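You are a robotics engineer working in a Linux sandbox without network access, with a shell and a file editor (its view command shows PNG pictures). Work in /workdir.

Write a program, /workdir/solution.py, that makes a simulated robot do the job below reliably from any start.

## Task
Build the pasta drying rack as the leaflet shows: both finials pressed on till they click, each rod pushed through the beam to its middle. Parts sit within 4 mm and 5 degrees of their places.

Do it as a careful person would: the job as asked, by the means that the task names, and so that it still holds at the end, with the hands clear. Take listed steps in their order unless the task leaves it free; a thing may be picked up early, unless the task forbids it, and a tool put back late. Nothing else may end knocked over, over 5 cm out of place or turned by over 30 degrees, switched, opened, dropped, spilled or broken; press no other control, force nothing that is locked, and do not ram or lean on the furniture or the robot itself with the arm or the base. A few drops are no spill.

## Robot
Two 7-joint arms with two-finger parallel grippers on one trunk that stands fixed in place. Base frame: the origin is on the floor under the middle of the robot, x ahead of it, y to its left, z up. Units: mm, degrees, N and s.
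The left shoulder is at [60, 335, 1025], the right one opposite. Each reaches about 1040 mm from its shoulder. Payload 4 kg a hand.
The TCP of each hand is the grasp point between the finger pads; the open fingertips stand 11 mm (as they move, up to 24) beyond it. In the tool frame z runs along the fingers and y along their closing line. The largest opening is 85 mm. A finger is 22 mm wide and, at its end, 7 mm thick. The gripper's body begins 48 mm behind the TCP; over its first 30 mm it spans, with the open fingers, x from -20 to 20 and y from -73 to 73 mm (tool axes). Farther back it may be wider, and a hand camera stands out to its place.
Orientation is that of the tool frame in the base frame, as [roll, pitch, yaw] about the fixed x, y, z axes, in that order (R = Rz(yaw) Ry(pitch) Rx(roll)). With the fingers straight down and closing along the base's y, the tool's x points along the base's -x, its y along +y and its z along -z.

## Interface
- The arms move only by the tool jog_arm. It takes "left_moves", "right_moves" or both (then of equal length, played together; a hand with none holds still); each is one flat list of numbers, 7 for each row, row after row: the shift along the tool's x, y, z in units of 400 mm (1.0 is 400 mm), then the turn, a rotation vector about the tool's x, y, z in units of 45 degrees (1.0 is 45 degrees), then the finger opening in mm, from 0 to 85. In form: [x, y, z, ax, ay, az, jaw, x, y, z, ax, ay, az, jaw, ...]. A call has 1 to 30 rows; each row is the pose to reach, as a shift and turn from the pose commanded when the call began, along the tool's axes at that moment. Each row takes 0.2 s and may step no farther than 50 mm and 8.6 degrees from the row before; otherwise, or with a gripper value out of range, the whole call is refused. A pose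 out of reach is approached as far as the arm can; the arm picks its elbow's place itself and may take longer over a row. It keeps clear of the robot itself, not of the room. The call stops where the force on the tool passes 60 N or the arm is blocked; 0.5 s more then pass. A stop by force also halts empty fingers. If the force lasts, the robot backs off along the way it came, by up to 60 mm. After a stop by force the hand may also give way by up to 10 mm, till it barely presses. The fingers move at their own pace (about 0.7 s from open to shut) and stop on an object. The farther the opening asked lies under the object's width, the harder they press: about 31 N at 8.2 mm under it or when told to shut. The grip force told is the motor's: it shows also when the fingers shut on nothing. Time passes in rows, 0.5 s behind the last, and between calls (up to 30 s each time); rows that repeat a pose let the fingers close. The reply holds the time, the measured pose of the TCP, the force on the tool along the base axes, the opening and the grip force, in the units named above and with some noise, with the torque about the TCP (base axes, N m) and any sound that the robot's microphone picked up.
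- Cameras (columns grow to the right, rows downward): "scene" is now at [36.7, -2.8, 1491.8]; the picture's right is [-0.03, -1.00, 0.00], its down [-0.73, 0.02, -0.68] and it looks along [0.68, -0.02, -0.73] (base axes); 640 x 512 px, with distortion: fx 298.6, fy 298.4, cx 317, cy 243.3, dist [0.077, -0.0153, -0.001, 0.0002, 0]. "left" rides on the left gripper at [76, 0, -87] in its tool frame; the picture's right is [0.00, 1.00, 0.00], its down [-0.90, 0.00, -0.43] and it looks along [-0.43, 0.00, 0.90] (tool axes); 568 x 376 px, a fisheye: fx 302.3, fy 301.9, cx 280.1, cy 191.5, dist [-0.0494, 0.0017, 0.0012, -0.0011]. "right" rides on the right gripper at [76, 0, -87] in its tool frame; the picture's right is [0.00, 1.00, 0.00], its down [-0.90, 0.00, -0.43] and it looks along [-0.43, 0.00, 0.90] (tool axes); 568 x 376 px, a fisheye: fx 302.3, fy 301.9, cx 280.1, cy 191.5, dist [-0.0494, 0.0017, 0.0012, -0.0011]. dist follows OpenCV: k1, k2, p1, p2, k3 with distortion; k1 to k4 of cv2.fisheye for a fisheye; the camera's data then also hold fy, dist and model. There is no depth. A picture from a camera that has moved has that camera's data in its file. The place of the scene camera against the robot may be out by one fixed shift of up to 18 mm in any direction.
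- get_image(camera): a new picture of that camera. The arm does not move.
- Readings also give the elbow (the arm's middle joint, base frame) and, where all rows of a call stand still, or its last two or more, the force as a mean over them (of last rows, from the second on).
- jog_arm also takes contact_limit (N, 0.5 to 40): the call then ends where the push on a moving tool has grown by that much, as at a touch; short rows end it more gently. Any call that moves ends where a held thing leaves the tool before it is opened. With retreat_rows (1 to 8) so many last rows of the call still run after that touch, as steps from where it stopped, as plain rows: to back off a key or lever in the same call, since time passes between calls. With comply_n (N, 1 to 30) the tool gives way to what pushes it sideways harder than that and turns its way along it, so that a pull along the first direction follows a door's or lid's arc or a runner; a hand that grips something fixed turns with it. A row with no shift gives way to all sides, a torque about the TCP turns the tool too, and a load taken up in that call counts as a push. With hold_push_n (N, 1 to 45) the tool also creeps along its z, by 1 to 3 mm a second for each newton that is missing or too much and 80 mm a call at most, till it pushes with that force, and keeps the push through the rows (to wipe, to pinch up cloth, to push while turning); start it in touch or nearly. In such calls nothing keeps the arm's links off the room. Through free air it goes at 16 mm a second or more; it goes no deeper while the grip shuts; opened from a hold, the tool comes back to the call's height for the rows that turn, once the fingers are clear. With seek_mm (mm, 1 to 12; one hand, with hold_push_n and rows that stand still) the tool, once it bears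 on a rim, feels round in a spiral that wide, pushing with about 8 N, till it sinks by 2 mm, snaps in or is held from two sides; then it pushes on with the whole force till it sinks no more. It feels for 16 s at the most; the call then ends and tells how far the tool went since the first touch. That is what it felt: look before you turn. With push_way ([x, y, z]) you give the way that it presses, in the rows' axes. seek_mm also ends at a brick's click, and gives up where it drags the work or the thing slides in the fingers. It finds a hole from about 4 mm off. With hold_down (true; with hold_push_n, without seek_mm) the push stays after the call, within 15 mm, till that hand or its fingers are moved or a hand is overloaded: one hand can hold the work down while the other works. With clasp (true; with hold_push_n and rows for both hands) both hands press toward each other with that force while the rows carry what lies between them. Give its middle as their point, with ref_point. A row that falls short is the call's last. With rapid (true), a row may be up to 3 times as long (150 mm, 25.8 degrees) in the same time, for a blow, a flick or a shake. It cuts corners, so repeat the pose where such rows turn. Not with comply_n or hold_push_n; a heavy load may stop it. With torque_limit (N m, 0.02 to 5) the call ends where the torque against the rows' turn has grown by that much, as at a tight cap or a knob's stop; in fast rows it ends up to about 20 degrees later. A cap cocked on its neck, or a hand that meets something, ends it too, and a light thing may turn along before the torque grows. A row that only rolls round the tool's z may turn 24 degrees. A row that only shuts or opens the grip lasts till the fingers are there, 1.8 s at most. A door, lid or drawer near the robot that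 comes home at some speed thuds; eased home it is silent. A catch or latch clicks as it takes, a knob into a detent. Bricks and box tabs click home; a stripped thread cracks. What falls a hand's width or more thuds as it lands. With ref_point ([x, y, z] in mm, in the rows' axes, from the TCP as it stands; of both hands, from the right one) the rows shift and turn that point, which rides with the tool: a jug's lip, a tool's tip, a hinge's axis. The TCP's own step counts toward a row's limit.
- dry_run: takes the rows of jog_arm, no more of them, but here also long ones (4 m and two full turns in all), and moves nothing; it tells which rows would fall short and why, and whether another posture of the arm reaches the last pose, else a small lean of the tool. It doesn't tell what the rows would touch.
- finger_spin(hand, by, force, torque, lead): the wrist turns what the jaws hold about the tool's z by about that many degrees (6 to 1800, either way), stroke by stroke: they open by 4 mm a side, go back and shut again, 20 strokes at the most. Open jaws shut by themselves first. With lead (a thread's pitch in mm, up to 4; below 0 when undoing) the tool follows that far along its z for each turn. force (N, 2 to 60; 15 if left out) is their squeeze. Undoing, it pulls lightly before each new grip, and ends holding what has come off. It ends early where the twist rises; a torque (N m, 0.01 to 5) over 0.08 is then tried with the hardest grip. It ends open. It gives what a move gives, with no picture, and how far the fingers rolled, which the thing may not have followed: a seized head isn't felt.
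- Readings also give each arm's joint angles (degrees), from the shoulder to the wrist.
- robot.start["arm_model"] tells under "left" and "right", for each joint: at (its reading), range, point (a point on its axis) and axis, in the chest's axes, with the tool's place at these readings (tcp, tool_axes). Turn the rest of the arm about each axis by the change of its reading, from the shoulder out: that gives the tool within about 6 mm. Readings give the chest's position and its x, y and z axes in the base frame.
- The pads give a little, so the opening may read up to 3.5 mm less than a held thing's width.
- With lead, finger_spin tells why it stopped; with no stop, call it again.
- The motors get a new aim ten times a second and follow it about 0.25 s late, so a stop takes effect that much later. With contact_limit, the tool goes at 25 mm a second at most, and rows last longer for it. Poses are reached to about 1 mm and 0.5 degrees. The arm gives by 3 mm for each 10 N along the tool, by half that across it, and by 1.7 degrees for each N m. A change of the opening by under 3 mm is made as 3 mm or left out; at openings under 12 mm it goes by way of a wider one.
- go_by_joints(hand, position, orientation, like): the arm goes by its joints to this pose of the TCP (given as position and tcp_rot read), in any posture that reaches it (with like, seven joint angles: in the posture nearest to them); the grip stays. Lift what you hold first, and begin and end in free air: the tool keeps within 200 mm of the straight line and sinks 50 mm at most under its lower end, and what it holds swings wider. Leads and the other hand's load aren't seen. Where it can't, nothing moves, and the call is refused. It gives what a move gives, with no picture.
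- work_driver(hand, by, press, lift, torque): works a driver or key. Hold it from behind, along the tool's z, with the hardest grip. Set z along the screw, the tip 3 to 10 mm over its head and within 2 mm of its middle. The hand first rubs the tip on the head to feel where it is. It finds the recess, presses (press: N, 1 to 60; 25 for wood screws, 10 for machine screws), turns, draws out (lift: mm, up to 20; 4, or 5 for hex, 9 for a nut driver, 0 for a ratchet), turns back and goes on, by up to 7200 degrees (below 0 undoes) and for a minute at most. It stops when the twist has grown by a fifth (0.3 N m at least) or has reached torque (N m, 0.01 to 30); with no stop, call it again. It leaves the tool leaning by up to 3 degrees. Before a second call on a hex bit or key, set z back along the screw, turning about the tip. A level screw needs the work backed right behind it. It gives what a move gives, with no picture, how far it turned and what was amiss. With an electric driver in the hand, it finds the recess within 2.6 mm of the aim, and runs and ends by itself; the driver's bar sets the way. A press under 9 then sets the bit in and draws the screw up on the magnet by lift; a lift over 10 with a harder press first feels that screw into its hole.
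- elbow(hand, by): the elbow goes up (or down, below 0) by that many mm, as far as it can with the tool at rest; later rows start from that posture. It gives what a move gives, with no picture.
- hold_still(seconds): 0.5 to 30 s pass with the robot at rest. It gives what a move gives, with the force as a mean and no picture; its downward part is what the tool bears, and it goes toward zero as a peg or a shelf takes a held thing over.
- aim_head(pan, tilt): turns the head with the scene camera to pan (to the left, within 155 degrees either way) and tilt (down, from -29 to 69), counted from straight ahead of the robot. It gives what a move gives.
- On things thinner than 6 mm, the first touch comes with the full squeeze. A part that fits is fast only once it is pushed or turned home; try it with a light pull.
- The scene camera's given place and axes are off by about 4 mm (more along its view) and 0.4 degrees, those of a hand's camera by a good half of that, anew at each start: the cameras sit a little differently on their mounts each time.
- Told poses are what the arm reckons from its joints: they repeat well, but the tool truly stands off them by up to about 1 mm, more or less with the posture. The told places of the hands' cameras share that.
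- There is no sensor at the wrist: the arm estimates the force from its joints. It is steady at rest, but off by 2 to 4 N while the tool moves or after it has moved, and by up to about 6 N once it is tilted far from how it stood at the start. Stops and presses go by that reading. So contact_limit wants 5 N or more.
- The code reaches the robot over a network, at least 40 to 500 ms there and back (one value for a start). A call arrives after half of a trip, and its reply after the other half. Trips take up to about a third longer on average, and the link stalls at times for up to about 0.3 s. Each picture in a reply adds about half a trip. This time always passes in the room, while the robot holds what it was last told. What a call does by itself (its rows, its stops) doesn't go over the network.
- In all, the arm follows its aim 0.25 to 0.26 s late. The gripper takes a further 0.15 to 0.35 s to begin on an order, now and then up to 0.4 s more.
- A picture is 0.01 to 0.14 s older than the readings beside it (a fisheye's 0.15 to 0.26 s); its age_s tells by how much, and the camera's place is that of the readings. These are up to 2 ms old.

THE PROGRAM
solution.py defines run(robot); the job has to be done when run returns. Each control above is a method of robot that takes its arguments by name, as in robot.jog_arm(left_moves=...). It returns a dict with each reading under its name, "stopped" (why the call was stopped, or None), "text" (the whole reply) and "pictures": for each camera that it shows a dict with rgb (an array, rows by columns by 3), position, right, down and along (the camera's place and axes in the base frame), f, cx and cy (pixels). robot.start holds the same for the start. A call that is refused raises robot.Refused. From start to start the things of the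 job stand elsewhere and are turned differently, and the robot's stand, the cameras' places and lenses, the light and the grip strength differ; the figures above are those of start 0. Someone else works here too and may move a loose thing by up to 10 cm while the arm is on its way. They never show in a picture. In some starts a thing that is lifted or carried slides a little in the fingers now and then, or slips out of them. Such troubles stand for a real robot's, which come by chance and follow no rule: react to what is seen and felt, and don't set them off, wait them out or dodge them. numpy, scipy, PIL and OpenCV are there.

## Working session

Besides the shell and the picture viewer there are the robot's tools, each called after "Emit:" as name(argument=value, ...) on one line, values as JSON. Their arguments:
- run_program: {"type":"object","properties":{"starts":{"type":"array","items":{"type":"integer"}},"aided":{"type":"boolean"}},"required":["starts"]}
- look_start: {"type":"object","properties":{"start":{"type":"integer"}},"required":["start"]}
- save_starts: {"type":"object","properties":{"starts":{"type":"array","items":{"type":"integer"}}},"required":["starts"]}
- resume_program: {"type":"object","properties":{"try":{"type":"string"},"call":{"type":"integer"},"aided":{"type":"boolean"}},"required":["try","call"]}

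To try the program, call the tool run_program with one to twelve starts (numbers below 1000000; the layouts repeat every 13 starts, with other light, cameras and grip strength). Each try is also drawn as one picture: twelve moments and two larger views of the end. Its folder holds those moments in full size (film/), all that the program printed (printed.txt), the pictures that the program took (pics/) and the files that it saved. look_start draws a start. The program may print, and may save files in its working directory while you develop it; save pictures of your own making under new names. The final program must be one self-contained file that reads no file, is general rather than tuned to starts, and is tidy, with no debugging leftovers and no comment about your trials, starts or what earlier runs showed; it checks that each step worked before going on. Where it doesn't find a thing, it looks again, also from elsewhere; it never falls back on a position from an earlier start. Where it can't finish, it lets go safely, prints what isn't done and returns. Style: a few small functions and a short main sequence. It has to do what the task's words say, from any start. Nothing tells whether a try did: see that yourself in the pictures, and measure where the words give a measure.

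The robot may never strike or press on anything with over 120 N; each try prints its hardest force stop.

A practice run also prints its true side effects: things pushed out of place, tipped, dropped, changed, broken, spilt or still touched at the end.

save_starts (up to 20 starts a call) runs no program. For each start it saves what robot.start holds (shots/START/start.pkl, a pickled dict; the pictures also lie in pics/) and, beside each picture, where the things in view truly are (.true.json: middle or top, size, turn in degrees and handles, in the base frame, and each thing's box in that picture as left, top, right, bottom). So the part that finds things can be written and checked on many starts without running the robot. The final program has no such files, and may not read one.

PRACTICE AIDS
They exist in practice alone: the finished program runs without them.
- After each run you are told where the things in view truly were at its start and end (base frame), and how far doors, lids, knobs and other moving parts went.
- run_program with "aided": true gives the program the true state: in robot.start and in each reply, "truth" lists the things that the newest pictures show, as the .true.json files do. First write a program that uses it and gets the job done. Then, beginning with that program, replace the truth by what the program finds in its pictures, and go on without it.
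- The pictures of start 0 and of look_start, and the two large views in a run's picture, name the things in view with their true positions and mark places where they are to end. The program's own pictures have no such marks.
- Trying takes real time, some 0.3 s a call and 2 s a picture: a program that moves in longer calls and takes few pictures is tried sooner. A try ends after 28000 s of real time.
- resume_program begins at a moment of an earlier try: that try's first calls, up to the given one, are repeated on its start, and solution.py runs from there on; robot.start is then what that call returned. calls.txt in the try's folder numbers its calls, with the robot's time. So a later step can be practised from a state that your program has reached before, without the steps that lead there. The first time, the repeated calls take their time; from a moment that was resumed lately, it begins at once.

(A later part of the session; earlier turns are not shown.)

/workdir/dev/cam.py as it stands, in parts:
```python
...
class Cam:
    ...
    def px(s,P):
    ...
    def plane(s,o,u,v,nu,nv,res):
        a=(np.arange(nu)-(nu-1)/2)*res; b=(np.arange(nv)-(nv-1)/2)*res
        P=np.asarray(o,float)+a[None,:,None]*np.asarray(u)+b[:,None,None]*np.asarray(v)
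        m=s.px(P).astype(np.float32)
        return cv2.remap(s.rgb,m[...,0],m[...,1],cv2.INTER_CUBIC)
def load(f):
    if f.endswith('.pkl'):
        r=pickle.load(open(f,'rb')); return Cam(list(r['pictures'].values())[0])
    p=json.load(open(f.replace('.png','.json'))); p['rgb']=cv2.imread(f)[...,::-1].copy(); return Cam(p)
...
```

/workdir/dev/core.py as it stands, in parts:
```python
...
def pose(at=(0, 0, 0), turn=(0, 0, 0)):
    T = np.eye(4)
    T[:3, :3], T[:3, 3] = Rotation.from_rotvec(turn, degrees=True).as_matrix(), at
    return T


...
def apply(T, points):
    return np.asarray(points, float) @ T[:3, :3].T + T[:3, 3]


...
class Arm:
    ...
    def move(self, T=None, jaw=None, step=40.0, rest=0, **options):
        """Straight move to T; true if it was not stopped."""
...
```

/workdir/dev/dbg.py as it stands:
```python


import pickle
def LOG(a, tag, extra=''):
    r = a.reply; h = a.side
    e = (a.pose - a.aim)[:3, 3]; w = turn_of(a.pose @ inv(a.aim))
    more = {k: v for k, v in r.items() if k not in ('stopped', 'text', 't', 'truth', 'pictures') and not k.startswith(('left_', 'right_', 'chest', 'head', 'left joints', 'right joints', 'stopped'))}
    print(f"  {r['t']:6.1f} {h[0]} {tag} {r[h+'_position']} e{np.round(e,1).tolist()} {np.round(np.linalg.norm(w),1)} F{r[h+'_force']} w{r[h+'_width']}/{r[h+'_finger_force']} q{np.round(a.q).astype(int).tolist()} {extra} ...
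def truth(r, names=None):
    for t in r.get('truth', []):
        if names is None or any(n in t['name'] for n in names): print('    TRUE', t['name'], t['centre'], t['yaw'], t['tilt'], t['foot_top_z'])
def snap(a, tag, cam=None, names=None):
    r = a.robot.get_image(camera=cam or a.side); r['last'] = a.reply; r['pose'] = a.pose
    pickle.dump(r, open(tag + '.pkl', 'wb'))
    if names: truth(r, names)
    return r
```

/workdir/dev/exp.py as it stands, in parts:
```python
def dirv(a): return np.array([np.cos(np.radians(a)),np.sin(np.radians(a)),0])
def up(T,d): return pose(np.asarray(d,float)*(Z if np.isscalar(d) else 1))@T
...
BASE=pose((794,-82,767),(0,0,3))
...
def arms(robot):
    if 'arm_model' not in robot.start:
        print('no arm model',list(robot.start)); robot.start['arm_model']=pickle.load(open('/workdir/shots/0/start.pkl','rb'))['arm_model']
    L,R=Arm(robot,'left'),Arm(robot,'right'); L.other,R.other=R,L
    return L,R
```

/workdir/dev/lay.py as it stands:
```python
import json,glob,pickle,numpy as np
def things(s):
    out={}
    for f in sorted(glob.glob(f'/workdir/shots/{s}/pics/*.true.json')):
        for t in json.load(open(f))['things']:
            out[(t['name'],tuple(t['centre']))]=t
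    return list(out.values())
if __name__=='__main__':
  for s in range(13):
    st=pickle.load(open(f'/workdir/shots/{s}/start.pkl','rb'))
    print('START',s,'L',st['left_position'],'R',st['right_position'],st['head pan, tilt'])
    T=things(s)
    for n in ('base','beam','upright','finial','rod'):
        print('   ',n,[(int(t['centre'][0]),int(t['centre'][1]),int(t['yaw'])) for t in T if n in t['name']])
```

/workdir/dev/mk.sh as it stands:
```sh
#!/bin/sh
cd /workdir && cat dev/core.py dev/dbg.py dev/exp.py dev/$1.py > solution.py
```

View /workdir/pics/a.png

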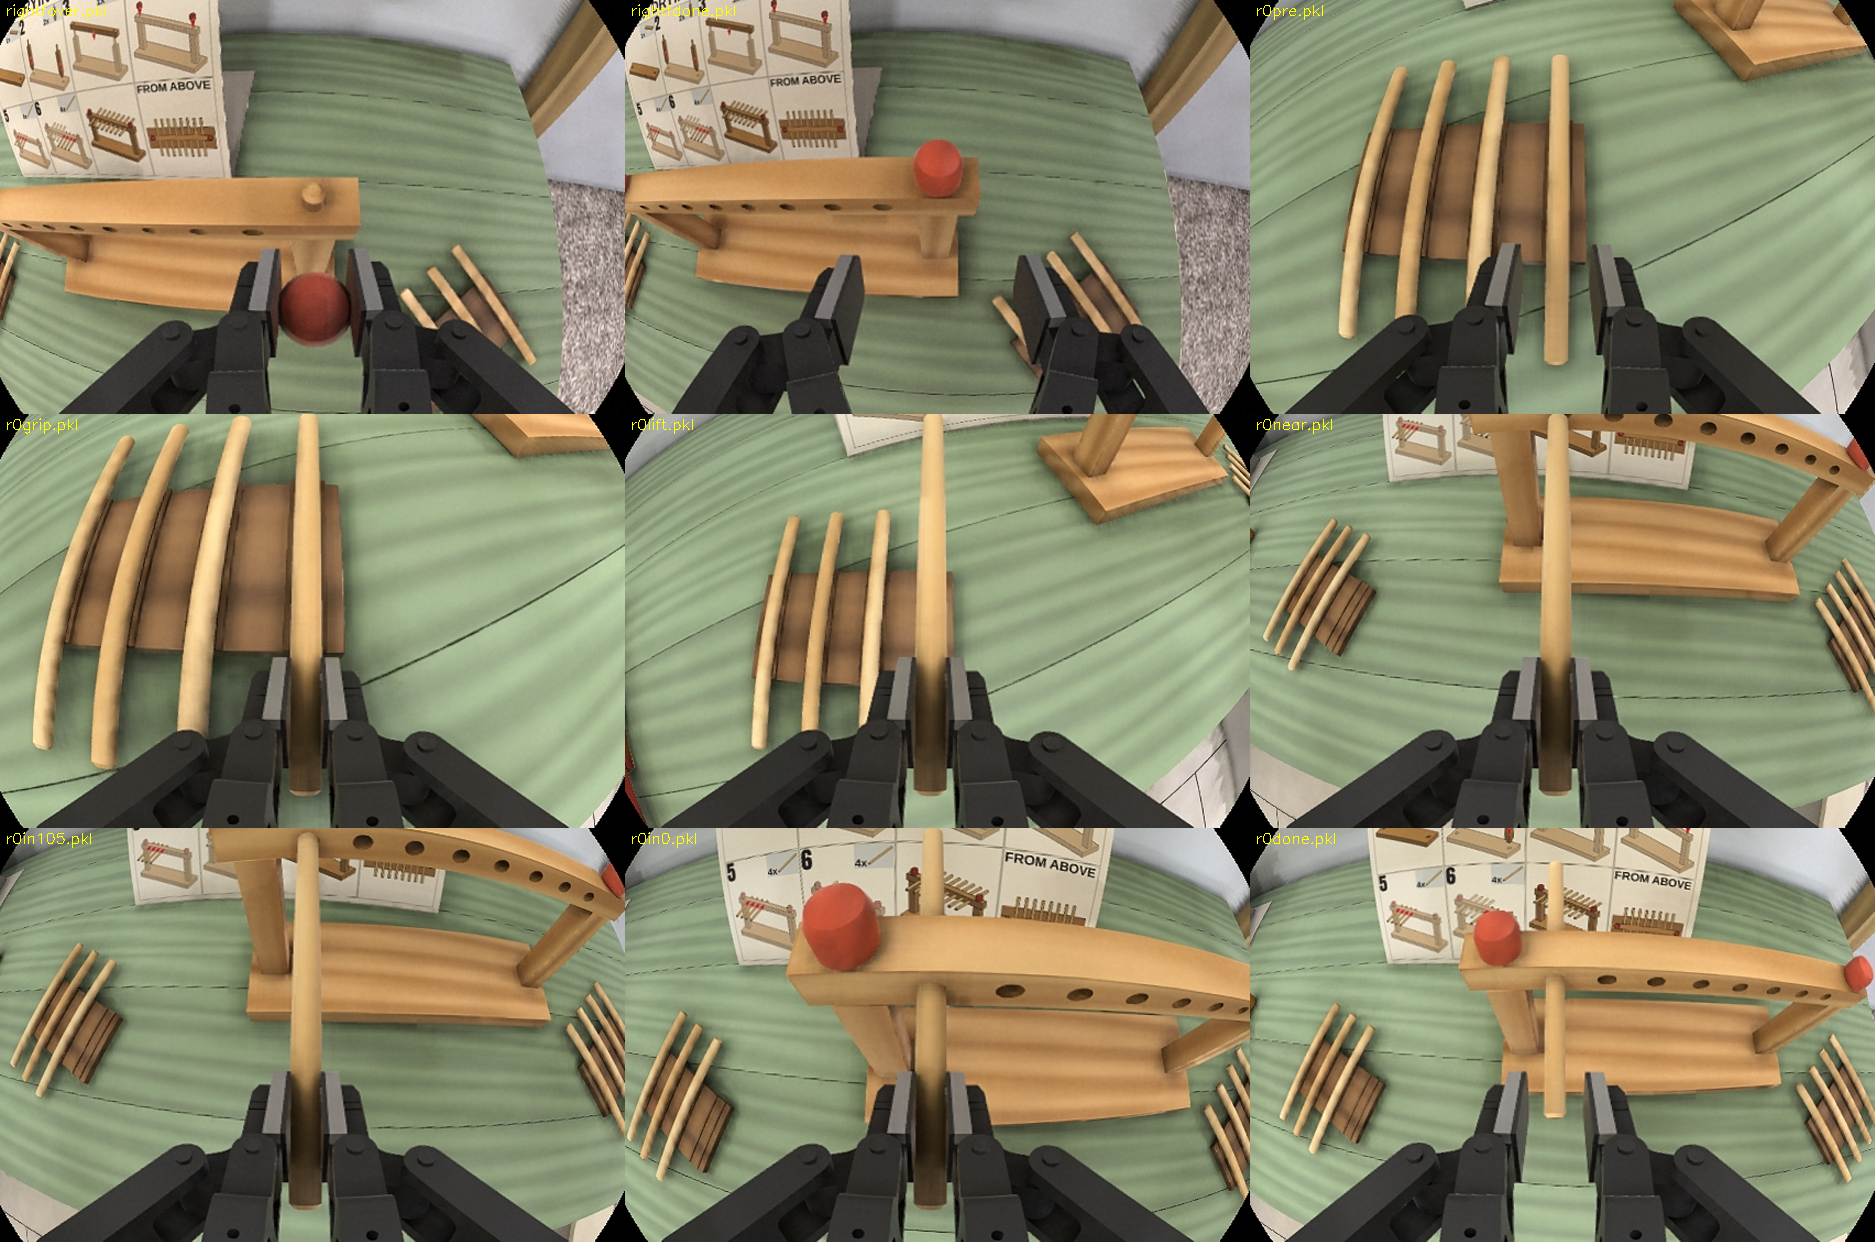

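```bash
cd /workdir && cat > dev/e8.py <<'E'
def run(robot):
    L,R=arms(robot); f=dirv(3); l=dirv(93); L.jaw=0; R.jaw=60
    P=up(L.pose,120*f); P[:3,3]=(716.1,29.4,943.5)
    tip=apply(BASE,(-14,115.5,165))
    for dy,dz,yaw in ((1.5,0,0),(-1.5,0,0),(0,1.5,0),(0,-1.5,0),(2.5,0,0),(-2.5,0,0),(0,0,2),(0,2.5,0),(0,-2.5,0),(4,0,0)):
        Q=pose(tip)@pose((0,0,0),(0,0,yaw))@pose(-tip)@up(P,dy*l+dz*Z)
        print('=== OFFSET',dy,dz,yaw)
        L.move(up(Q,-122*f))
        for d in (-106,-98,-70):
            L.move(up(Q,d*f),step=4,rest=2); r=snap(L,'t_%g_%g_%g_%d'%(dy,dz,yaw,-d))
            print('      ',[(t['name'][-4:],t['centre'],t['yaw'],t['tilt'],t['foot_top_z']) for t in r['truth'] if ('rod' in t['name'] and t['centre'][2]>800) or 'beam' in t['name'] or 'base' in t['name']])
            b=[t for t in r['truth'] if 'beam' in t['name']][0]
            if b['centre'][0]>805: break
        L.move(up(Q,-122*f),step=6)
E
dev/mk.sh e8
```

```text
(no output)
```

Emit:
resume_program(try="015_start0", call=153, aided=true)

```text
start 0: the program ran to its end; ended at 347 s after 70 calls; force stops 0; side effects: pr rod3 is still touched; picture: runs/016_start0/film.png
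truly, at the start (base frame, mm): pasta rack base middle [794.0, -82.0, 753.0], turned -87.0 degrees; rack upright middle [584.0, 108.0, 754.0], turned -97.0 degrees; rack upright middle [584.0, -137.0, 754.0], turned -92.0 degrees; rack beam middle [523.0, -15.0, 755.0], turned 90.0 degrees; drying rod middle [739.0, 395.0, 756.0], turned -112.0 degrees; drying rod middle [723.0, 357.0, 756.0], turned -112.0 degrees; drying rod middle [707.0, 318.0, 756.0], turned -112.0 degrees; drying rod middle [691.0, 279.0, 756.0], turned -112.0 degrees; drying rod middle [670.0, -365.0, 756.0], turned -51.0 degrees; drying rod middle [696.0, -397.0, 756.0], turned -51.0 degrees; drying rod middle [723.0, -430.0, 756.0], turned -51.0 degrees; drying rod middle [749.0, -463.0, 756.0], turned -51.0 degrees; rack finial middle [662.0, 90.0, 754.0], turned -144.0 degrees; rack finial middle [649.0, -89.0, 754.0], turned -161.0 degrees
truly, at the end (base frame, mm): pasta rack base middle [794.0, -82.0, 753.0], turned -87.0 degrees; rack upright middle [787.0, 68.0, 853.0], turned -177.0 degrees; rack upright middle [801.0, -232.0, 853.0], turned 3.0 degrees; rack beam middle [794.0, -82.0, 932.0], turned 93.0 degrees; drying rod middle [739.0, 395.0, 756.0], turned -112.0 degrees; drying rod middle [723.0, 357.0, 756.0], turned -112.0 degrees; drying rod middle [707.0, 318.0, 756.0], turned -112.0 degrees; drying rod middle [667.0, 32.0, 933.0], turned -87.0 degrees; drying rod middle [670.0, -365.0, 756.0], turned -51.0 degrees; drying rod middle [696.0, -397.0, 756.0], turned -51.0 degrees; drying rod middle [723.0, -430.0, 756.0], turned -51.0 degrees; drying rod middle [749.0, -463.0, 756.0], turned -51.0 degrees; rack finial middle [787.0, 68.0, 961.0], turned -80.0 degrees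; rack finial middle [801.0, -232.0, 961.0], turned 170.0 degrees; rod rest middle [710.0, -414.0, 746.0], turned -51.0 degrees; rod rest middle [715.0, 337.0, 746.0], turned -112.0 degrees
 945.5] e[0.4, 0.2, -0.5] 0.2 F[-0.9, -1.8, 2.1] w11.7/30.6 q[20, 39, -37, 98, -94, -52, 72]   
       [('base', [794.0, -82.0, 753.0], -87.0, 0, [740.0, 767.0]), ('beam', [794.0, -82.0, 932.0], 93.0, 0, [917.0, 947.0]), (' rod', [691.0, 29.0, 933.0], -87.0, 89, [926.0, 941.0])]
   333.4 l move [645.9, 25.6, 945.1] e[-0.3, -0.1, -0.9] 0.2 F[-2.6, -1.5, 0.6] w11.7/30.5 q[18, 41, -36, 94, -95, -51, 76]   
       [('base', [794.0, -82.0, 753.0], -87.0, 0, [740.0, 767.0]), ('beam', [794.0, -82.0, 932.0], 93.0, 0, [917.0, 947.0]), (' rod', [718.0, 30.0, 933.0], -87.0, 89, [926.0, 940.0])]
   335.8 l move [594.9, 23.3, 945.9] e[0.6, 0.3, -0.1] 0.2 F[-0.3, -0.9, 0.6] w11.7/30.5 q[20, 38, -38, 101, -94, -54, 69]   
=== OFFSET 0 -2.5 0
   336.6 l move [593.9, 23.1, 940.7] e[-0.4, 0.1, -0.3] 0.1 F[-1.8, -0.2, 1.9] w11.7/30.3 q[21, 38, -37, 101, -93, -53, 68]   
   338.3 l move [609.7, 24.2, 941.3] e[-0.5, 0.3, 0.3] 0.3 F[-4.8, -1.9, 1.4] w11.7/31.2 q[20, 39, -37, 99, -93, -52, 70]   
       [('base', [794.0, -82.0, 753.0], -87.0, 0, [740.0, 767.0]), ('beam', [801.0, -81.0, 932.0], 92.0, 3, [917.0, 948.0]), (' rod', [682.0, 28.0, 929.0], -87.0, 89, [922.0, 937.0])]
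   340.0 l move [617.5, 24.5, 941.3] e[-0.7, 0.2, 0.3] 0.4 F[-5.3, -1.2, 2.4] w11.7/31.1 q[20, 40, -37, 98, -93, -52, 71]   
       [('base', [794.0, -82.0, 755.0], -87.0, 2, [740.0, 771.0]), ('beam', [809.0, -81.0, 934.0], 92.0, 5, [918.0, 950.0]), (' rod', [690.0, 29.0, 930.0], -87.0, 90, [923.0, 936.0])]
   341.6 l move [594.1, 23.2, 940.8] e[-0.2, 0.2, -0.2] 0.2 F[-1.0, -0.9, 0.5] w11.7/30.6 q[21, 38, -37, 101, -93, -53, 68]   
=== OFFSET 4 0 0
   342.4 l move [593.7, 26.9, 944.0] e[-0.4, -0.1, 0.5] 0.2 F[-1.8, -0.7, -0.2] w11.7/30.6 q[20, 38, -37, 102, -93, -53, 68]   
   344.4 l move [609.1, 27.8, 943.5] e[-0.9, -0.0, 0.0] 0.1 F[-2.9, -1.5, 1.5] w11.7/30.6 q[20, 38, -37, 100, -93, -52, 70]   
       [('base', [794.0, -82.0, 753.0], -87.0, 0, [740.0, 767.0]), ('beam', [801.0, -81.0, 932.0], 92.0, 2, [917.0, 948.0]), (' rod', [681.0, 32.0, 932.0], -87.0, 89, [925.0, 939.0])]
   345.8 l move [616.9, 28.0, 943.9] e[-1.1, -0.3, 0.4] 0.3 F[-5.7, -1.0, 2.8] w11.7/30.9 q[20, 39, -36, 99, -93, -52, 71]   
       [('base', [794.0, -82.0, 755.0], -87.0, 2, [740.0, 770.0]), ('beam', [808.0, -81.0, 934.0], 92.0, 5, [918.0, 950.0]), (' rod', [689.0, 32.0, 933.0], -87.0, 90, [927.0, 939.0])]
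   347.2 l move [594.6, 27.7, 944.3] e[0.5, 0.7, 0.8] 0.2 F[-0.3, -0.6, 1.1] w11.7/30.9 q[21, 37, -37, 102, -94, -52, 68]
```

```bash
cd /workdir && sed -e 's/ q\[.*//' runs/016_start0/printed.txt | cut -c1-220
```

```text
=== OFFSET 1.5 0 0
   273.4 l move [594.2, 24.8, 943.5] e[0.0, 0.3, 0.0] 0.2 F[-1.2, -0.7, 0.1] w11.7/31.1
   275.2 l move [609.7, 25.2, 943.6] e[-0.5, -0.2, 0.1] 0.3 F[-3.9, -2.4, 2.2] w11.7/31.0
       [('base', [794.0, -82.0, 753.0], -87.0, 0, [740.0, 767.0]), ('beam', [800.0, -81.0, 932.0], 93.0, 2, [917.0, 948.0]), (' rod', [682.0, 29.0, 933.0], -87.0, 90, [926.0, 939.0])]
   276.6 l move [617.8, 25.9, 943.1] e[-0.4, 0.1, -0.4] 0.2 F[-3.4, -1.7, 1.2] w11.7/30.7
       [('base', [794.0, -82.0, 753.0], -87.0, 0, [740.0, 767.0]), ('beam', [794.0, -81.0, 932.0], 93.0, 0, [917.0, 947.0]), (' rod', [690.0, 30.0, 932.0], -87.0, 90, [926.0, 938.0])]
   279.4 l move [646.4, 27.6, 943.2] e[0.3, 0.4, -0.3] 0.2 F[-2.7, -1.4, 1.5] w11.7/30.7
       [('base', [794.0, -82.0, 753.0], -87.0, 0, [740.0, 767.0]), ('beam', [794.0, -81.0, 932.0], 93.0, 0, [917.0, 947.0]), (' rod', [718.0, 32.0, 932.0], -87.0, 90, [926.0, 938.0])]
   281.8 l move [593.7, 25.4, 942.9] e[-0.5, 0.9, -0.6] 0.2 F[0.0, -0.9, 0.8] w11.7/30.6
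=== OFFSET -1.5 0 0
   282.6 l move [594.0, 22.0, 943.4] e[-0.3, 0.5, -0.1] 0.1 F[-0.8, -0.8, 1.2] w11.7/30.9
   284.3 l move [610.8, 23.3, 943.4] e[0.5, 0.9, -0.1] 0.1 F[-2.3, -1.3, 2.3] w11.7/31.2
       [('base', [794.0, -82.0, 753.0], -87.0, 0, [740.0, 767.0]), ('beam', [793.0, -82.0, 932.0], 93.0, 0, [917.0, 947.0]), (' rod', [683.0, 27.0, 932.0], -87.0, 90, [926.0, 938.0])]
   285.8 l move [618.7, 23.2, 943.1] e[0.4, 0.4, -0.4] 0.2 F[-2.4, -0.4, 1.0] w11.7/31.1
       [('base', [794.0, -82.0, 753.0], -87.0, 0, [740.0, 767.0]), ('beam', [794.0, -82.0, 932.0], 93.0, 0, [917.0, 947.0]), (' rod', [691.0, 27.0, 932.0], -87.0, 90, [926.0, 938.0])]
   288.2 l move [646.2, 24.7, 942.7] e[-0.1, 0.5, -0.8] 0.3 F[-2.0, -0.6, 0.4] w11.7/30.8
       [('base', [794.0, -82.0, 753.0], -87.0, 0, [740.0, 767.0]), ('beam', [794.0, -83.0, 932.0], 93.0, 0, [917.0, 947.0]), (' rod', [719.0, 29.0, 931.0], -87.0, 90, [925.0, 938.0])]
   290.7 l move [594.6, 21.7, 943.4] e[0.3, 0.2, -0.1] 0.4 F[-1.0, -0.1, 1.7] w11.7/30.5
=== OFFSET 0 1.5 0
   291.4 l move [594.8, 23.4, 944.3] e[0.5, 0.4, -0.7] 0.4 F[-1.8, -0.8, 1.8] w11.7/30.8
   293.4 l move [610.6, 24.1, 944.4] e[0.4, 0.2, -0.6] 0.4 F[-2.2, -1.2, 1.2] w11.7/30.9
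       [('base', [794.0, -82.0, 753.0], -87.0, 0, [740.0, 767.0]), ('beam', [795.0, -82.0, 932.0], 92.0, 1, [917.0, 947.0]), (' rod', [683.0, 28.0, 933.0], -87.0, 90, [927.0, 939.0])]
   295.0 l move [618.5, 24.5, 944.9] e[0.3, 0.2, -0.1] 0.4 F[-2.8, -1.1, 0.2] w11.7/30.7
       [('base', [794.0, -82.0, 753.0], -87.0, 0, [740.0, 767.0]), ('beam', [796.0, -82.0, 932.0], 92.0, 1, [917.0, 947.0]), (' rod', [691.0, 28.0, 933.0], -87.0, 90, [927.0, 940.0])]
   297.5 l move [646.5, 25.8, 944.1] e[0.3, 0.1, -0.9] 0.4 F[-3.1, 0.1, 1.0] w11.7/30.8
       [('base', [794.0, -82.0, 753.0], -87.0, 0, [740.0, 767.0]), ('beam', [794.0, -82.0, 932.0], 93.0, 0, [917.0, 947.0]), (' rod', [719.0, 30.0, 933.0], -87.0, 90, [926.0, 939.0])]
   299.9 l move [594.2, 23.3, 944.9] e[-0.1, 0.3, -0.1] 0.4 F[0.5, -1.1, 1.7] w11.7/30.5
=== OFFSET 0 -1.5 0
   300.7 l move [594.7, 23.2, 941.5] e[0.4, 0.2, -0.5] 0.4 F[-0.4, -1.0, 1.2] w11.7/30.9
   302.5 l move [609.9, 24.0, 942.0] e[-0.3, 0.1, 0.0] 0.3 F[-5.4, -0.7, 1.3] w11.7/31.1
       [('base', [794.0, -82.0, 753.0], -87.0, 0, [740.0, 767.0]), ('beam', [801.0, -82.0, 932.0], 92.0, 3, [917.0, 948.0]), (' rod', [682.0, 28.0, 930.0], -87.0, 90, [924.0, 937.0])]
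   304.1 l move [617.4, 23.9, 942.4] e[-0.8, -0.4, 0.4] 0.6 F[-5.0, -0.6, 2.5] w11.7/31.0
       [('base', [794.0, -82.0, 755.0], -87.0, 2, [740.0, 771.0]), ('beam', [809.0, -81.0, 934.0], 92.0, 5, [918.0, 950.0]), (' rod', [690.0, 28.0, 931.0], -87.0, 90, [925.0, 937.0])]
   305.8 l move [594.5, 23.4, 941.7] e[0.2, 0.4, -0.3] 0.4 F[-0.1, -0.1, 1.1] w11.7/30.9
=== OFFSET 2.5 0 0
   306.5 l move [594.3, 25.6, 943.6] e[0.2, 0.1, 0.1] 0.4 F[-0.6, -0.9, 0.2] w11.7/31.3
   308.3 l move [609.6, 26.3, 943.5] e[-0.5, -0.0, 0.0] 0.6 F[-2.7, -1.7, 1.5] w11.7/30.9
       [('base', [794.0, -82.0, 753.0], -87.0, 0, [740.0, 767.0]), ('beam', [800.0, -81.0, 932.0], 93.0, 2, [917.0, 948.0]), (' rod', [682.0, 30.0, 932.0], -87.0, 90, [926.0, 938.0])]
   309.9 l move [616.3, 26.5, 943.9] e[-1.8, -0.3, 0.4] 0.6 F[-5.2, -1.5, 2.3] w11.7/30.2
       [('base', [794.0, -82.0, 755.0], -87.0, 1, [740.0, 770.0]), ('beam', [806.0, -81.0, 933.0], 92.0, 4, [917.0, 949.0]), (' rod', [689.0, 30.0, 933.0], -87.0, 90, [926.0, 940.0])]
   311.6 l move [593.7, 26.3, 943.4] e[-0.4, 0.8, -0.1] 0.1 F[-0.3, -0.7, 0.2] w11.7/31.5
=== OFFSET -2.5 0 0
   312.3 l move [594.0, 21.1, 943.6] e[-0.4, 0.6, 0.1] 0.1 F[-0.3, 0.0, 1.4] w11.7/30.8
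   314.2 l move [610.1, 21.6, 943.3] e[-0.3, 0.2, -0.2] 0.2 F[-2.6, -0.5, 0.5] w11.7/30.6
       [('base', [794.0, -82.0, 753.0], -87.0, 0, [740.0, 767.0]), ('beam', [800.0, -82.0, 932.0], 93.0, 2, [917.0, 948.0]), (' rod', [682.0, 26.0, 932.0], -87.0, 90, [926.0, 938.0])]
   315.7 l move [618.4, 22.6, 943.2] e[0.0, 0.8, -0.3] 0.4 F[-2.3, -0.4, 0.8] w11.7/30.5
       [('base', [794.0, -82.0, 753.0], -87.0, 0, [740.0, 767.0]), ('beam', [794.0, -82.0, 932.0], 93.0, 0, [917.0, 947.0]), (' rod', [691.0, 27.0, 932.0], -87.0, 90, [926.0, 938.0])]
   318.3 l move [646.1, 23.8, 943.3] e[-0.2, 0.6, -0.2] 0.3 F[-2.0, -1.0, 0.9] w11.7/30.6
       [('base', [794.0, -82.0, 753.0], -87.0, 0, [740.0, 767.0]), ('beam', [794.0, -83.0, 932.0], 93.0, 0, [917.0, 947.0]), (' rod', [718.0, 28.0, 932.0], -87.0, 90, [926.0, 938.0])]
   320.8 l move [594.3, 20.8, 943.8] e[-0.1, 0.3, 0.3] 0.4 F[-0.1, -2.1, 1.2] w11.7/30.7
=== OFFSET 0 0 2
   321.6 l move [594.4, 21.2, 943.4] e[-0.0, 0.2, -0.1] 0.3 F[-0.7, -0.8, 1.8] w11.7/31.0
   323.5 l move [609.9, 22.0, 943.4] e[-0.5, 0.2, -0.1] 0.2 F[-4.5, -0.6, 1.5] w11.7/30.9
       [('base', [794.0, -82.0, 753.0], -87.0, 0, [740.0, 767.0]), ('beam', [801.0, -82.0, 932.0], 93.0, 2, [917.0, 948.0]), (' rod', [682.0, 29.0, 932.0], -85.0, 90, [926.0, 938.0])]
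   325.0 l move [617.4, 22.2, 943.7] e[-1.0, -0.1, 0.2] 0.4 F[-4.5, -1.2, 2.5] w11.7/30.5
       [('base', [794.0, -82.0, 755.0], -87.0, 2, [740.0, 771.0]), ('beam', [808.0, -82.0, 934.0], 92.0, 4, [918.0, 950.0]), (' rod', [689.0, 29.0, 933.0], -85.0, 90, [926.0, 939.0])]
   326.8 l move [594.4, 21.4, 943.8] e[-0.0, 0.4, 0.3] 0.3 F[-1.5, -1.1, 1.2] w11.7/30.7
=== OFFSET 0 2.5 0
   327.5 l move [594.3, 23.7, 946.0] e[0.0, 0.7, 0.0] 0.2 F[-0.8, -1.1, 1.3] w11.7/30.4
   329.5 l move [609.9, 24.5, 945.9] e[-0.3, 0.6, -0.1] 0.4 F[-2.0, -2.2, 1.4] w11.7/31.0
       [('base', [794.0, -82.0, 753.0], -87.0, 0, [740.0, 767.0]), ('beam', [800.0, -82.0, 932.0], 93.0, 2, [917.0, 948.0]), (' rod', [682.0, 29.0, 934.0], -87.0, 90, [928.0, 940.0])]
   330.9 l move [618.6, 24.5, 945.5] e[0.4, 0.2, -0.5] 0.2 F[-0.9, -1.8, 2.1] w11.7/30.6
       [('base', [794.0, -82.0, 753.0], -87.0, 0, [740.0, 767.0]), ('beam', [794.0, -82.0, 932.0], 93.0, 0, [917.0, 947.0]), (' rod', [691.0, 29.0, 933.0], -87.0, 89, [926.0, 941.0])]
   333.4 l move [645.9, 25.6, 945.1] e[-0.3, -0.1, -0.9] 0.2 F[-2.6, -1.5, 0.6] w11.7/30.5
       [('base', [794.0, -82.0, 753.0], -87.0, 0, [740.0, 767.0]), ('beam', [794.0, -82.0, 932.0], 93.0, 0, [917.0, 947.0]), (' rod', [718.0, 30.0, 933.0], -87.0, 89, [926.0, 940.0])]
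   335.8 l move [594.9, 23.3, 945.9] e[0.6, 0.3, -0.1] 0.2 F[-0.3, -0.9, 0.6] w11.7/30.5
=== OFFSET 0 -2.5 0
   336.6 l move [593.9, 23.1, 940.7] e[-0.4, 0.1, -0.3] 0.1 F[-1.8, -0.2, 1.9] w11.7/30.3
   338.3 l move [609.7, 24.2, 941.3] e[-0.5, 0.3, 0.3] 0.3 F[-4.8, -1.9, 1.4] w11.7/31.2
       [('base', [794.0, -82.0, 753.0], -87.0, 0, [740.0, 767.0]), ('beam', [801.0, -81.0, 932.0], 92.0, 3, [917.0, 948.0]), (' rod', [682.0, 28.0, 929.0], -87.0, 89, [922.0, 937.0])]
   340.0 l move [617.5, 24.5, 941.3] e[-0.7, 0.2, 0.3] 0.4 F[-5.3, -1.2, 2.4] w11.7/31.1
       [('base', [794.0, -82.0, 755.0], -87.0, 2, [740.0, 771.0]), ('beam', [809.0, -81.0, 934.0], 92.0, 5, [918.0, 950.0]), (' rod', [690.0, 29.0, 930.0], -87.0, 90, [923.0, 936.0])]
   341.6 l move [594.1, 23.2, 940.8] e[-0.2, 0.2, -0.2] 0.2 F[-1.0, -0.9, 0.5] w11.7/30.6
=== OFFSET 4 0 0
   342.4 l move [593.7, 26.9, 944.0] e[-0.4, -0.1, 0.5] 0.2 F[-1.8, -0.7, -0.2] w11.7/30.6
   344.4 l move [609.1, 27.8, 943.5] e[-0.9, -0.0, 0.0] 0.1 F[-2.9, -1.5, 1.5] w11.7/30.6
       [('base', [794.0, -82.0, 753.0], -87.0, 0, [740.0, 767.0]), ('beam', [801.0, -81.0, 932.0], 92.0, 2, [917.0, 948.0]), (' rod', [681.0, 32.0, 932.0], -87.0, 89, [925.0, 939.0])]
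   345.8 l move [616.9, 28.0, 943.9] e[-1.1, -0.3, 0.4] 0.3 F[-5.7, -1.0, 2.8] w11.7/30.9
       [('base', [794.0, -82.0, 755.0], -87.0, 2, [740.0, 770.0]), ('beam', [808.0, -81.0, 934.0], 92.0, 5, [918.0, 950.0]), (' rod', [689.0, 32.0, 933.0], -87.0, 90, [927.0, 939.0])]
   347.2 l move [594.6, 27.7, 944.3] e[0.5, 0.7, 0.8] 0.2 F[-0.3, -0.6, 1.1] w11.7/30.9
```

```bash
cd /workdir && python - <<'E'
import pickle,numpy as np,sys,cv2
sys.path.insert(0,'dev')
from cam import Cam
from lay import things
st=pickle.load(open('shots/0/start.pkl','rb'))
print({k:v for k,v in st['pictures']['left'].items() if k!='rgb'})
print({k:v for k,v in st['pictures']['scene'].items() if k!='rgb'})
print([k for k in st])
def col(c,P):
    p=c.px(P); 
    if not (2<p[0]<c.rgb.shape[1]-2 and 2<p[1]<c.rgb.shape[0]-2): return '      -      '
    v=cv2.getRectSubPix(c.rgb.astype(np.float32),(1,1),tuple(map(float,p)))[0,0]+8
    return '%5.2f %5.2f %3d'%(np.log(v[0]/v[1]),np.log(v[1]/v[2]),v[1])
for s in range(13):
    st=pickle.load(open(f'shots/{s}/start.pkl','rb')); T=things(s)
    for cam in ('scene','left','right'):
        c=Cam(st['pictures'][cam]); v=c.rgb.astype(float)+8
        a=np.log(v[...,0]/v[...,1]); b=np.log(v[...,1]/v[...,2])
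        g=(b-a>0.25)&(a<0)
        base=[t for t in T if 'base' in t['name']][0]['centre']
        print(s,cam[:1],'green',np.round(np.percentile(a[g],[5,50,95]),2) if g.sum()>50 else None,np.round(np.percentile(b[g],[5,50,95]),2) if g.sum()>50 else None,int(np.median(v[...,1][g])) if g.sum()>50 else None,'| base',col(c,np.array(base)+(0,0,14)),'| fin',[col(c,np.array(t['centre'])+(0,0,5)) for t in T if 'finial' in t['name']])
E
```

```text
{'position': array([ 355.5,  157. , 1174. ]), 'right': array([-0.0023,  1.    , -0.    ]), 'down': array([0.9028, 0.0021, 0.4301]), 'along': array([ 4.301e-01,  9.000e-04, -9.028e-01]), 'f': 302.3, 'cx': 280.1, 'cy': 191.5, 'fy': 301.9, 'dist': array([-0.0494,  0.0017,  0.0012, -0.0011]), 'model': 'fisheye', 'age_s': 0.195}
{'position': array([  36.7,   -2.8, 1491.8]), 'right': array([-0.0297, -0.9996,  0.    ]), 'down': array([-0.7323,  0.0217, -0.6806]), 'along': array([ 0.6803, -0.0202, -0.7326]), 'f': 298.6, 'cx': 317.0, 'cy': 243.3, 'fy': 298.4, 'dist': array([ 0.077 , -0.0153, -0.001 ,  0.0002,  0.    ]), 'model': 'radial', 'age_s': 0.05}
['stopped', 'text', 't', 'left_position', 'left_tcp_rot', 'left_force', 'left_wrist_torque', 'left_width', 'left_finger_force', 'left_joint angles', 'left_elbow', 'right_position', 'right_tcp_rot', 'right_force', 'right_wrist_torque', 'right_width', 'right_finger_force', 'right_joint angles', 'right_elbow', 'chest position', 'chest axes', 'head pan, tilt', 'pictures', 'arm_model']
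0 s green [-0.14 -0.13 -0.09] [0.18 0.22 0.25] 134 | base  0.28  0.47 119 | fin [' 0.66  0.30  83', ' 0.71  0.23  80']
0 l green [-0.12 -0.1  -0.07] [0.2  0.23 0.29] 175 | base  0.02  0.10  61 | fin [' 0.77  0.30 113', ' 0.78  0.28 102']
0 r green [-0.1  -0.08 -0.06] [0.19 0.22 0.26] 160 | base  0.07 -0.00  53 | fin [' 0.78  0.33  68', ' 0.85  0.34  63']
1 s green [-0.1  -0.08 -0.05] [0.22 0.25 0.29] 144 | base  0.27  0.44 151 | fin [' 0.79  0.34  83', ' 0.69  0.24 102']
1 l green [-0.08 -0.06 -0.03] [0.22 0.25 0.29] 165 | base  0.04  0.14  38 | fin [' 0.75  0.24 106', '      -      ']
1 r green [-0.08 -0.06 -0.04] [0.21 0.24 0.29] 163 | base  0.29  0.42 173 | fin [' 0.76  0.30  93', ' 0.75  0.29 105']
2 s green [-0.07 -0.05 -0.02] [0.27 0.31 0.35] 122 | base  0.37  0.56 114 | fin [' 0.67  0.26  78', ' 0.74  0.38  71']
2 l green [-0.11 -0.09 -0.06] [0.25 0.28 0.31] 133 | base  0.03  0.10  43 | fin [' 0.81  0.32  80', ' 0.75  0.28  88']
2 r green [-0.06 -0.04 -0.01] [0.3  0.33 0.37] 121 | base  0.09  0.17  48 | fin [' 0.85  0.37  74', ' 0.81  0.36  84']
3 s green [-0.16 -0.15 -0.12] [0.12 0.15 0.18] 155 | base  0.22  0.34 170 | fin [' 0.72  0.24  91', ' 0.71  0.20  94']
3 l green [-0.16 -0.14 -0.12] [0.1  0.12 0.15] 122 | base  0.03 -0.15  24 | fin [' 0.77  0.17  89', ' 0.72  0.11  95']
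3 r green [-0.14 -0.13 -0.1 ] [0.13 0.16 0.21] 182 | base -0.02 -0.01  68 | fin [' 0.75  0.25 103', ' 0.72  0.18 118']
4 s green [-0.12 -0.1  -0.06] [0.21 0.24 0.28] 173 | base  0.27  0.46 170 | fin [' 0.58  0.29 106', ' 0.47  0.27 113']
4 l green [-0.08 -0.07 -0.05] [0.23 0.25 0.28] 213 | base  0.05  0.04  66 | fin [' 0.70  0.28 129', '      -      ']
4 r green [-0.11 -0.09 -0.06] [0.22 0.25 0.3 ] 166 | base  0.25  0.42 180 | fin [' 0.70  0.23 109', ' 0.71  0.28 119']
5 s green [-0.11 -0.09 -0.05] [0.26 0.29 0.32] 121 | base  0.32  0.50 108 | fin ['-0.06  0.29  96', '-0.08  0.32  86']
5 l green [-0.15 -0.13 -0.1 ] [0.2  0.23 0.27] 148 | base -0.02  0.09  34 | fin [' 0.71  0.23  84', ' 0.74  0.29  82']
5 r green [-0.15 -0.14 -0.09] [0.2  0.22 0.25] 146 | base -0.01  0.00  52 | fin [' 0.70  0.27  77', '-0.03  0.03  34']
6 s green [-0.11 -0.09 -0.06] [0.2  0.23 0.26] 140 | base  0.34  0.50 119 | fin [' 0.77  0.27  74', ' 0.62  0.31  41']
6 l green [-0.11 -0.09 -0.06] [0.19 0.21 0.26] 168 | base  0.03  0.08  60 | fin [' 0.75  0.22 103', ' 0.69  0.19 113']
6 r green [-0.07 -0.06 -0.03] [0.2  0.24 0.27] 183 | base  0.09  0.14  62 | fin [' 0.79  0.28 117', ' 0.72  0.21 117']
7 s green [-0.11 -0.09 -0.05] [0.24 0.27 0.3 ] 136 | base  0.31  0.52 118 | fin [' 0.67  0.38  69', ' 0.70  0.35  69']
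7 l green [-0.08 -0.07 -0.04] [0.26 0.28 0.33] 169 | base  0.06  0.16  55 | fin [' 0.77  0.33 103', ' 0.72  0.29 112']
7 r green [-0.1  -0.08 -0.04] [0.25 0.29 0.33] 140 | base  0.29  0.49 140 | fin [' 0.77  0.33  91', ' 0.79  0.36  91']
8 s green [-0.11 -0.09 -0.05] [0.22 0.25 0.29] 133 | base  0.27  0.43 148 | fin [' 0.59  0.33  82', ' 0.81  0.31  60']
8 l green [-0.14 -0.12 -0.09] [0.17 0.2  0.24] 144 | base -0.01  0.06  48 | fin [' 0.72  0.26  88', ' 0.70  0.23  95']
8 r green [-0.12 -0.1  -0.06] [0.19 0.23 0.26] 151 | base -0.02  0.09  45 | fin [' 0.77  0.25  85', ' 0.76  0.28 102']
9 s green [-0.08 -0.06 -0.04] [0.23 0.25 0.28] 155 | base  0.29  0.42 168 | fin [' 0.67  0.28  94', ' 0.57  0.23  18']
9 l green [-0.1  -0.09 -0.06] [0.18 0.21 0.24] 170 | base  0.05  0.03  51 | fin [' 0.72  0.20 104', ' 0.77  0.26  91']
9 r green [-0.12 -0.1  -0.08] [0.15 0.18 0.22] 159 | base  0.24  0.34 182 | fin [' 0.69  0.18  99', ' 0.76  0.25  95']
10 s green [-0.12 -0.1  -0.06] [0.21 0.25 0.28] 127 | base  0.31  0.48 122 | fin [' 0.78  0.32  65', ' 0.74  0.27  70']
10 l green [-0.14 -0.11 -0.07] [0.21 0.24 0.28] 149 | base -0.01  0.01  72 | fin [' 0.76  0.26  88', ' 0.78  0.27  78']
10 r green [-0.13 -0.11 -0.07] [0.23 0.26 0.3 ] 118 | base  0.25  0.44 134 | fin [' 0.77  0.32  69', ' 0.76  0.28  75']
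11 s green [-0.16 -0.13 -0.09] [0.18 0.22 0.26] 153 | base  0.22  0.38 170 | fin [' 0.17  0.23 139', ' 0.15  0.26 114']
11 l green [-0.17 -0.15 -0.11] [0.16 0.19 0.24] 169 | base -0.03  0.04  58 | fin [' 0.71  0.22 105', ' 0.56  0.12  72']
11 r green [-0.18 -0.15 -0.12] [0.16 0.21 0.26] 153 | base -0.02 -0.01  90 | fin [' 0.73  0.22  93', ' 0.73  0.25  88']
12 s green [-0.16 -0.14 -0.09] [0.17 0.2  0.24] 150 | base  0.22  0.38 158 | fin [' 0.23  0.21 104', ' 0.28  0.20 113']
12 l green [-0.15 -0.13 -0.1 ] [0.17 0.19 0.24] 195 | base  0.21  0.37 200 | fin [' 0.65  0.19 130', ' 0.53  0.14 152']
12 r green [-0.16 -0.14 -0.11] [0.15 0.17 0.22] 181 | base       -       | fin [' 0.73  0.27 112', ' 0.69  0.21 117']
```

```bash
cd /workdir && cat > dev/t4.py <<'E'
import pickle,numpy as np,sys,cv2
sys.path.insert(0,'dev')
from cam import Cam
from lay import things
from scipy import ndimage
ims=[]; out={}
for s in range(13):
    st=pickle.load(open(f'shots/{s}/start.pkl','rb')); T=things(s)
    c=Cam(st['pictures']['scene'])
    o=np.array([600,300,740]);res=5;nu,nv=520,400
    im=c.plane(o,(0,-1,0),(-1,0,0),nu,nv,res); v=cv2.GaussianBlur(im.astype(np.float32),(0,0),1)+8
    a=np.log(v[...,0]/v[...,1]); b=np.log(v[...,1]/v[...,2])
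    g=(b-a>0.24)&(a<0)
    g=ndimage.binary_opening(g,iterations=2)
    lab,n=ndimage.label(g); sz=np.bincount(lab.ravel()); sz[0]=0; g=sz[lab]>300
    r,cc=np.nonzero(g); P=np.column_stack([o[0]-(r-(nv-1)/2)*res,o[1]-(cc-(nu-1)/2)*res]).astype(np.float32)
    best=min(np.arange(-80,80,.25),key=lambda y:np.ptp(P@[np.cos(np.radians(y)),np.sin(np.radians(y))]))
    f=np.array([np.cos(np.radians(best)),np.sin(np.radians(best))]); l=np.array([-f[1],f[0]])
    x0,x1,y0=(P@f).min(),(P@f).max(),(P@l).min()
    print(s,'yaw',best,'front',round(x0),'depth',round(x1-x0),'right',round(y0), 'robot in table',-round(x0),-round(y0))
    def tf(t): return (int(np.dot(t['centre'][:2],f)-x0),int(np.dot(t['centre'][:2],l)-y0))
    for n in ('base','beam','upright','finial','drying rod','leaflet'): print('    ',n,[tf(t) for t in T if n in t['name']],end='')
    print()
    im=im.copy()
    for k in ((x0,y0),(x1,y0),(x0,y0+1500)):
        p=k[0]*f+k[1]*l; cv2.circle(im,(int((o[1]-p[1])/res+nu/2),int((o[0]-p[0])/res+nv/2)),4,(255,0,0),-1)
    im[~g]//=2
    ims.append(im[...,::-1])
ims+= [ims[0]*0]*3
cv2.imwrite('pics/a.png',np.vstack([np.hstack(ims[i*4:i*4+4]) for i in range(4)]))
E
python dev/t4.py
```

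```text
0 yaw 0.5 front 469 depth 702 right -607 robot in table -469 607
     base [(324, 517)]     beam [(54, 587)]     upright [(116, 709), (114, 464)]     finial [(194, 691), (179, 512)]     drying rod [(273, 995), (257, 957), (241, 918), (224, 879), (198, 235), (223, 203), (250, 170), (276, 137)]     leaflet []
1 yaw 0.0 front 478 depth 705 right -642 robot in table -478 642
     base [(328, 597)]     beam [(192, 525)]     upright [(118, 675), (131, 432)]     finial [(46, 793), (130, 290)]     drying rod [(176, 990), (195, 952), (213, 915), (232, 877), (284, 264), (272, 224), (260, 184), (249, 143)]     leaflet []
2 yaw 0.25 front 465 depth 714 right -597 robot in table -465 597
     base [(320, 604)]     beam [(190, 598)]     upright [(115, 705), (105, 469)]     finial [(66, 630), (53, 538)]     drying rod [(190, 981), (207, 943), (225, 905), (241, 867), (280, 268), (286, 226), (291, 184), (296, 143)]     leaflet []
3 yaw 0.0 front 482 depth 715 right -592 robot in table -482 592
     base [(304, 527)]     beam [(155, 509)]     upright [(87, 724), (95, 459)]     finial [(201, 731), (38, 390)]     drying rod [(249, 994), (251, 952), (253, 910), (255, 868), (233, 265), (221, 224), (209, 184), (197, 144)]     leaflet []
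4 yaw -0.5 front 465 depth 713 right -644 robot in table -465 644
     base [(330, 616)]     beam [(186, 636)]     upright [(108, 731), (99, 436)]     finial [(45, 703), (33, 368)]     drying rod [(296, 1032), (296, 990), (296, 948), (296, 906), (289, 360), (297, 319), (305, 278), (313, 237)]     leaflet []
5 yaw -1.0 front 477 depth 735 right -614 robot in table -477 614
     base [(355, 513)]     beam [(184, 525)]     upright [(80, 719), (55, 442)]     finial [(245, 698), (245, 367)]     drying rod [(251, 1002), (259, 960), (268, 919), (276, 878), (275, 259), (288, 219), (301, 180), (313, 140)]     leaflet []
6 yaw 0.25 front 489 depth 717 right -605 robot in table -489 605
     base [(282, 536)]     beam [(140, 609)]     upright [(77, 728), (78, 432)]     finial [(20, 749), (128, 390)]     drying rod [(177, 1007), (173, 966), (168, 924), (164, 882), (236, 234), (260, 200), (283, 165), (307, 131)]     leaflet []
7 yaw -0.25 front 479 depth 730 right -690 robot in table -479 690
     base [(352, 541)]     beam [(182, 505)]     upright [(104, 693), (112, 432)]     finial [(49, 706), (46, 497)]     drying rod [(183, 992), (198, 952), (212, 913), (226, 873), (211, 252), (196, 213), (180, 174), (166, 135)]     leaflet []
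8 yaw 0.0 front 528 depth 715 right -608 robot in table -528 608
     base [(301, 617)]     beam [(163, 583)]     upright [(75, 751), (106, 463)]     finial [(145, 820), (236, 351)]     drying rod [(220, 1034), (229, 993), (237, 952), (246, 910), (171, 265), (179, 223), (186, 182), (193, 141)]     leaflet []
9 yaw 0.0 front 478 depth 715 right -612 robot in table -478 612
     base [(314, 624)]     beam [(173, 593)]     upright [(95, 758), (70, 512)]     finial [(35, 822), (376, 385)]     drying rod [(203, 1015), (224, 978), (244, 942), (265, 905), (289, 280), (289, 238), (290, 196), (290, 154)]     leaflet []
10 yaw 0.25 front 479 depth 722 right -706 robot in table -479 706
     base [(299, 638)]     beam [(148, 565)]     upright [(79, 689), (100, 452)]     finial [(164, 810), (52, 517)]     drying rod [(175, 997), (175, 955), (174, 913), (173, 871), (170, 284), (183, 244), (196, 204), (208, 164)]     leaflet []
11 yaw 0.0 front 472 depth 715 right -618 robot in table -472 618
     base [(317, 659)]     beam [(197, 631)]     upright [(136, 744), (76, 458)]     finial [(107, 604), (343, 426)]     drying rod [(244, 1037), (238, 995), (232, 954), (226, 912), (187, 298), (180, 257), (173, 215), (166, 174)]     leaflet []
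12 yaw 45.0 front 484 depth 714 right -488 robot in table -484 488
     base [(275, 606)]     beam [(153, 503)]     upright [(93, 697), (91, 455)]     finial [(33, 608), (30, 308)]     drying rod [(198, 998), (193, 956), (187, 914), (182, 873), (290, 282), (313, 247), (335, 212), (359, 177)]     leaflet []
```

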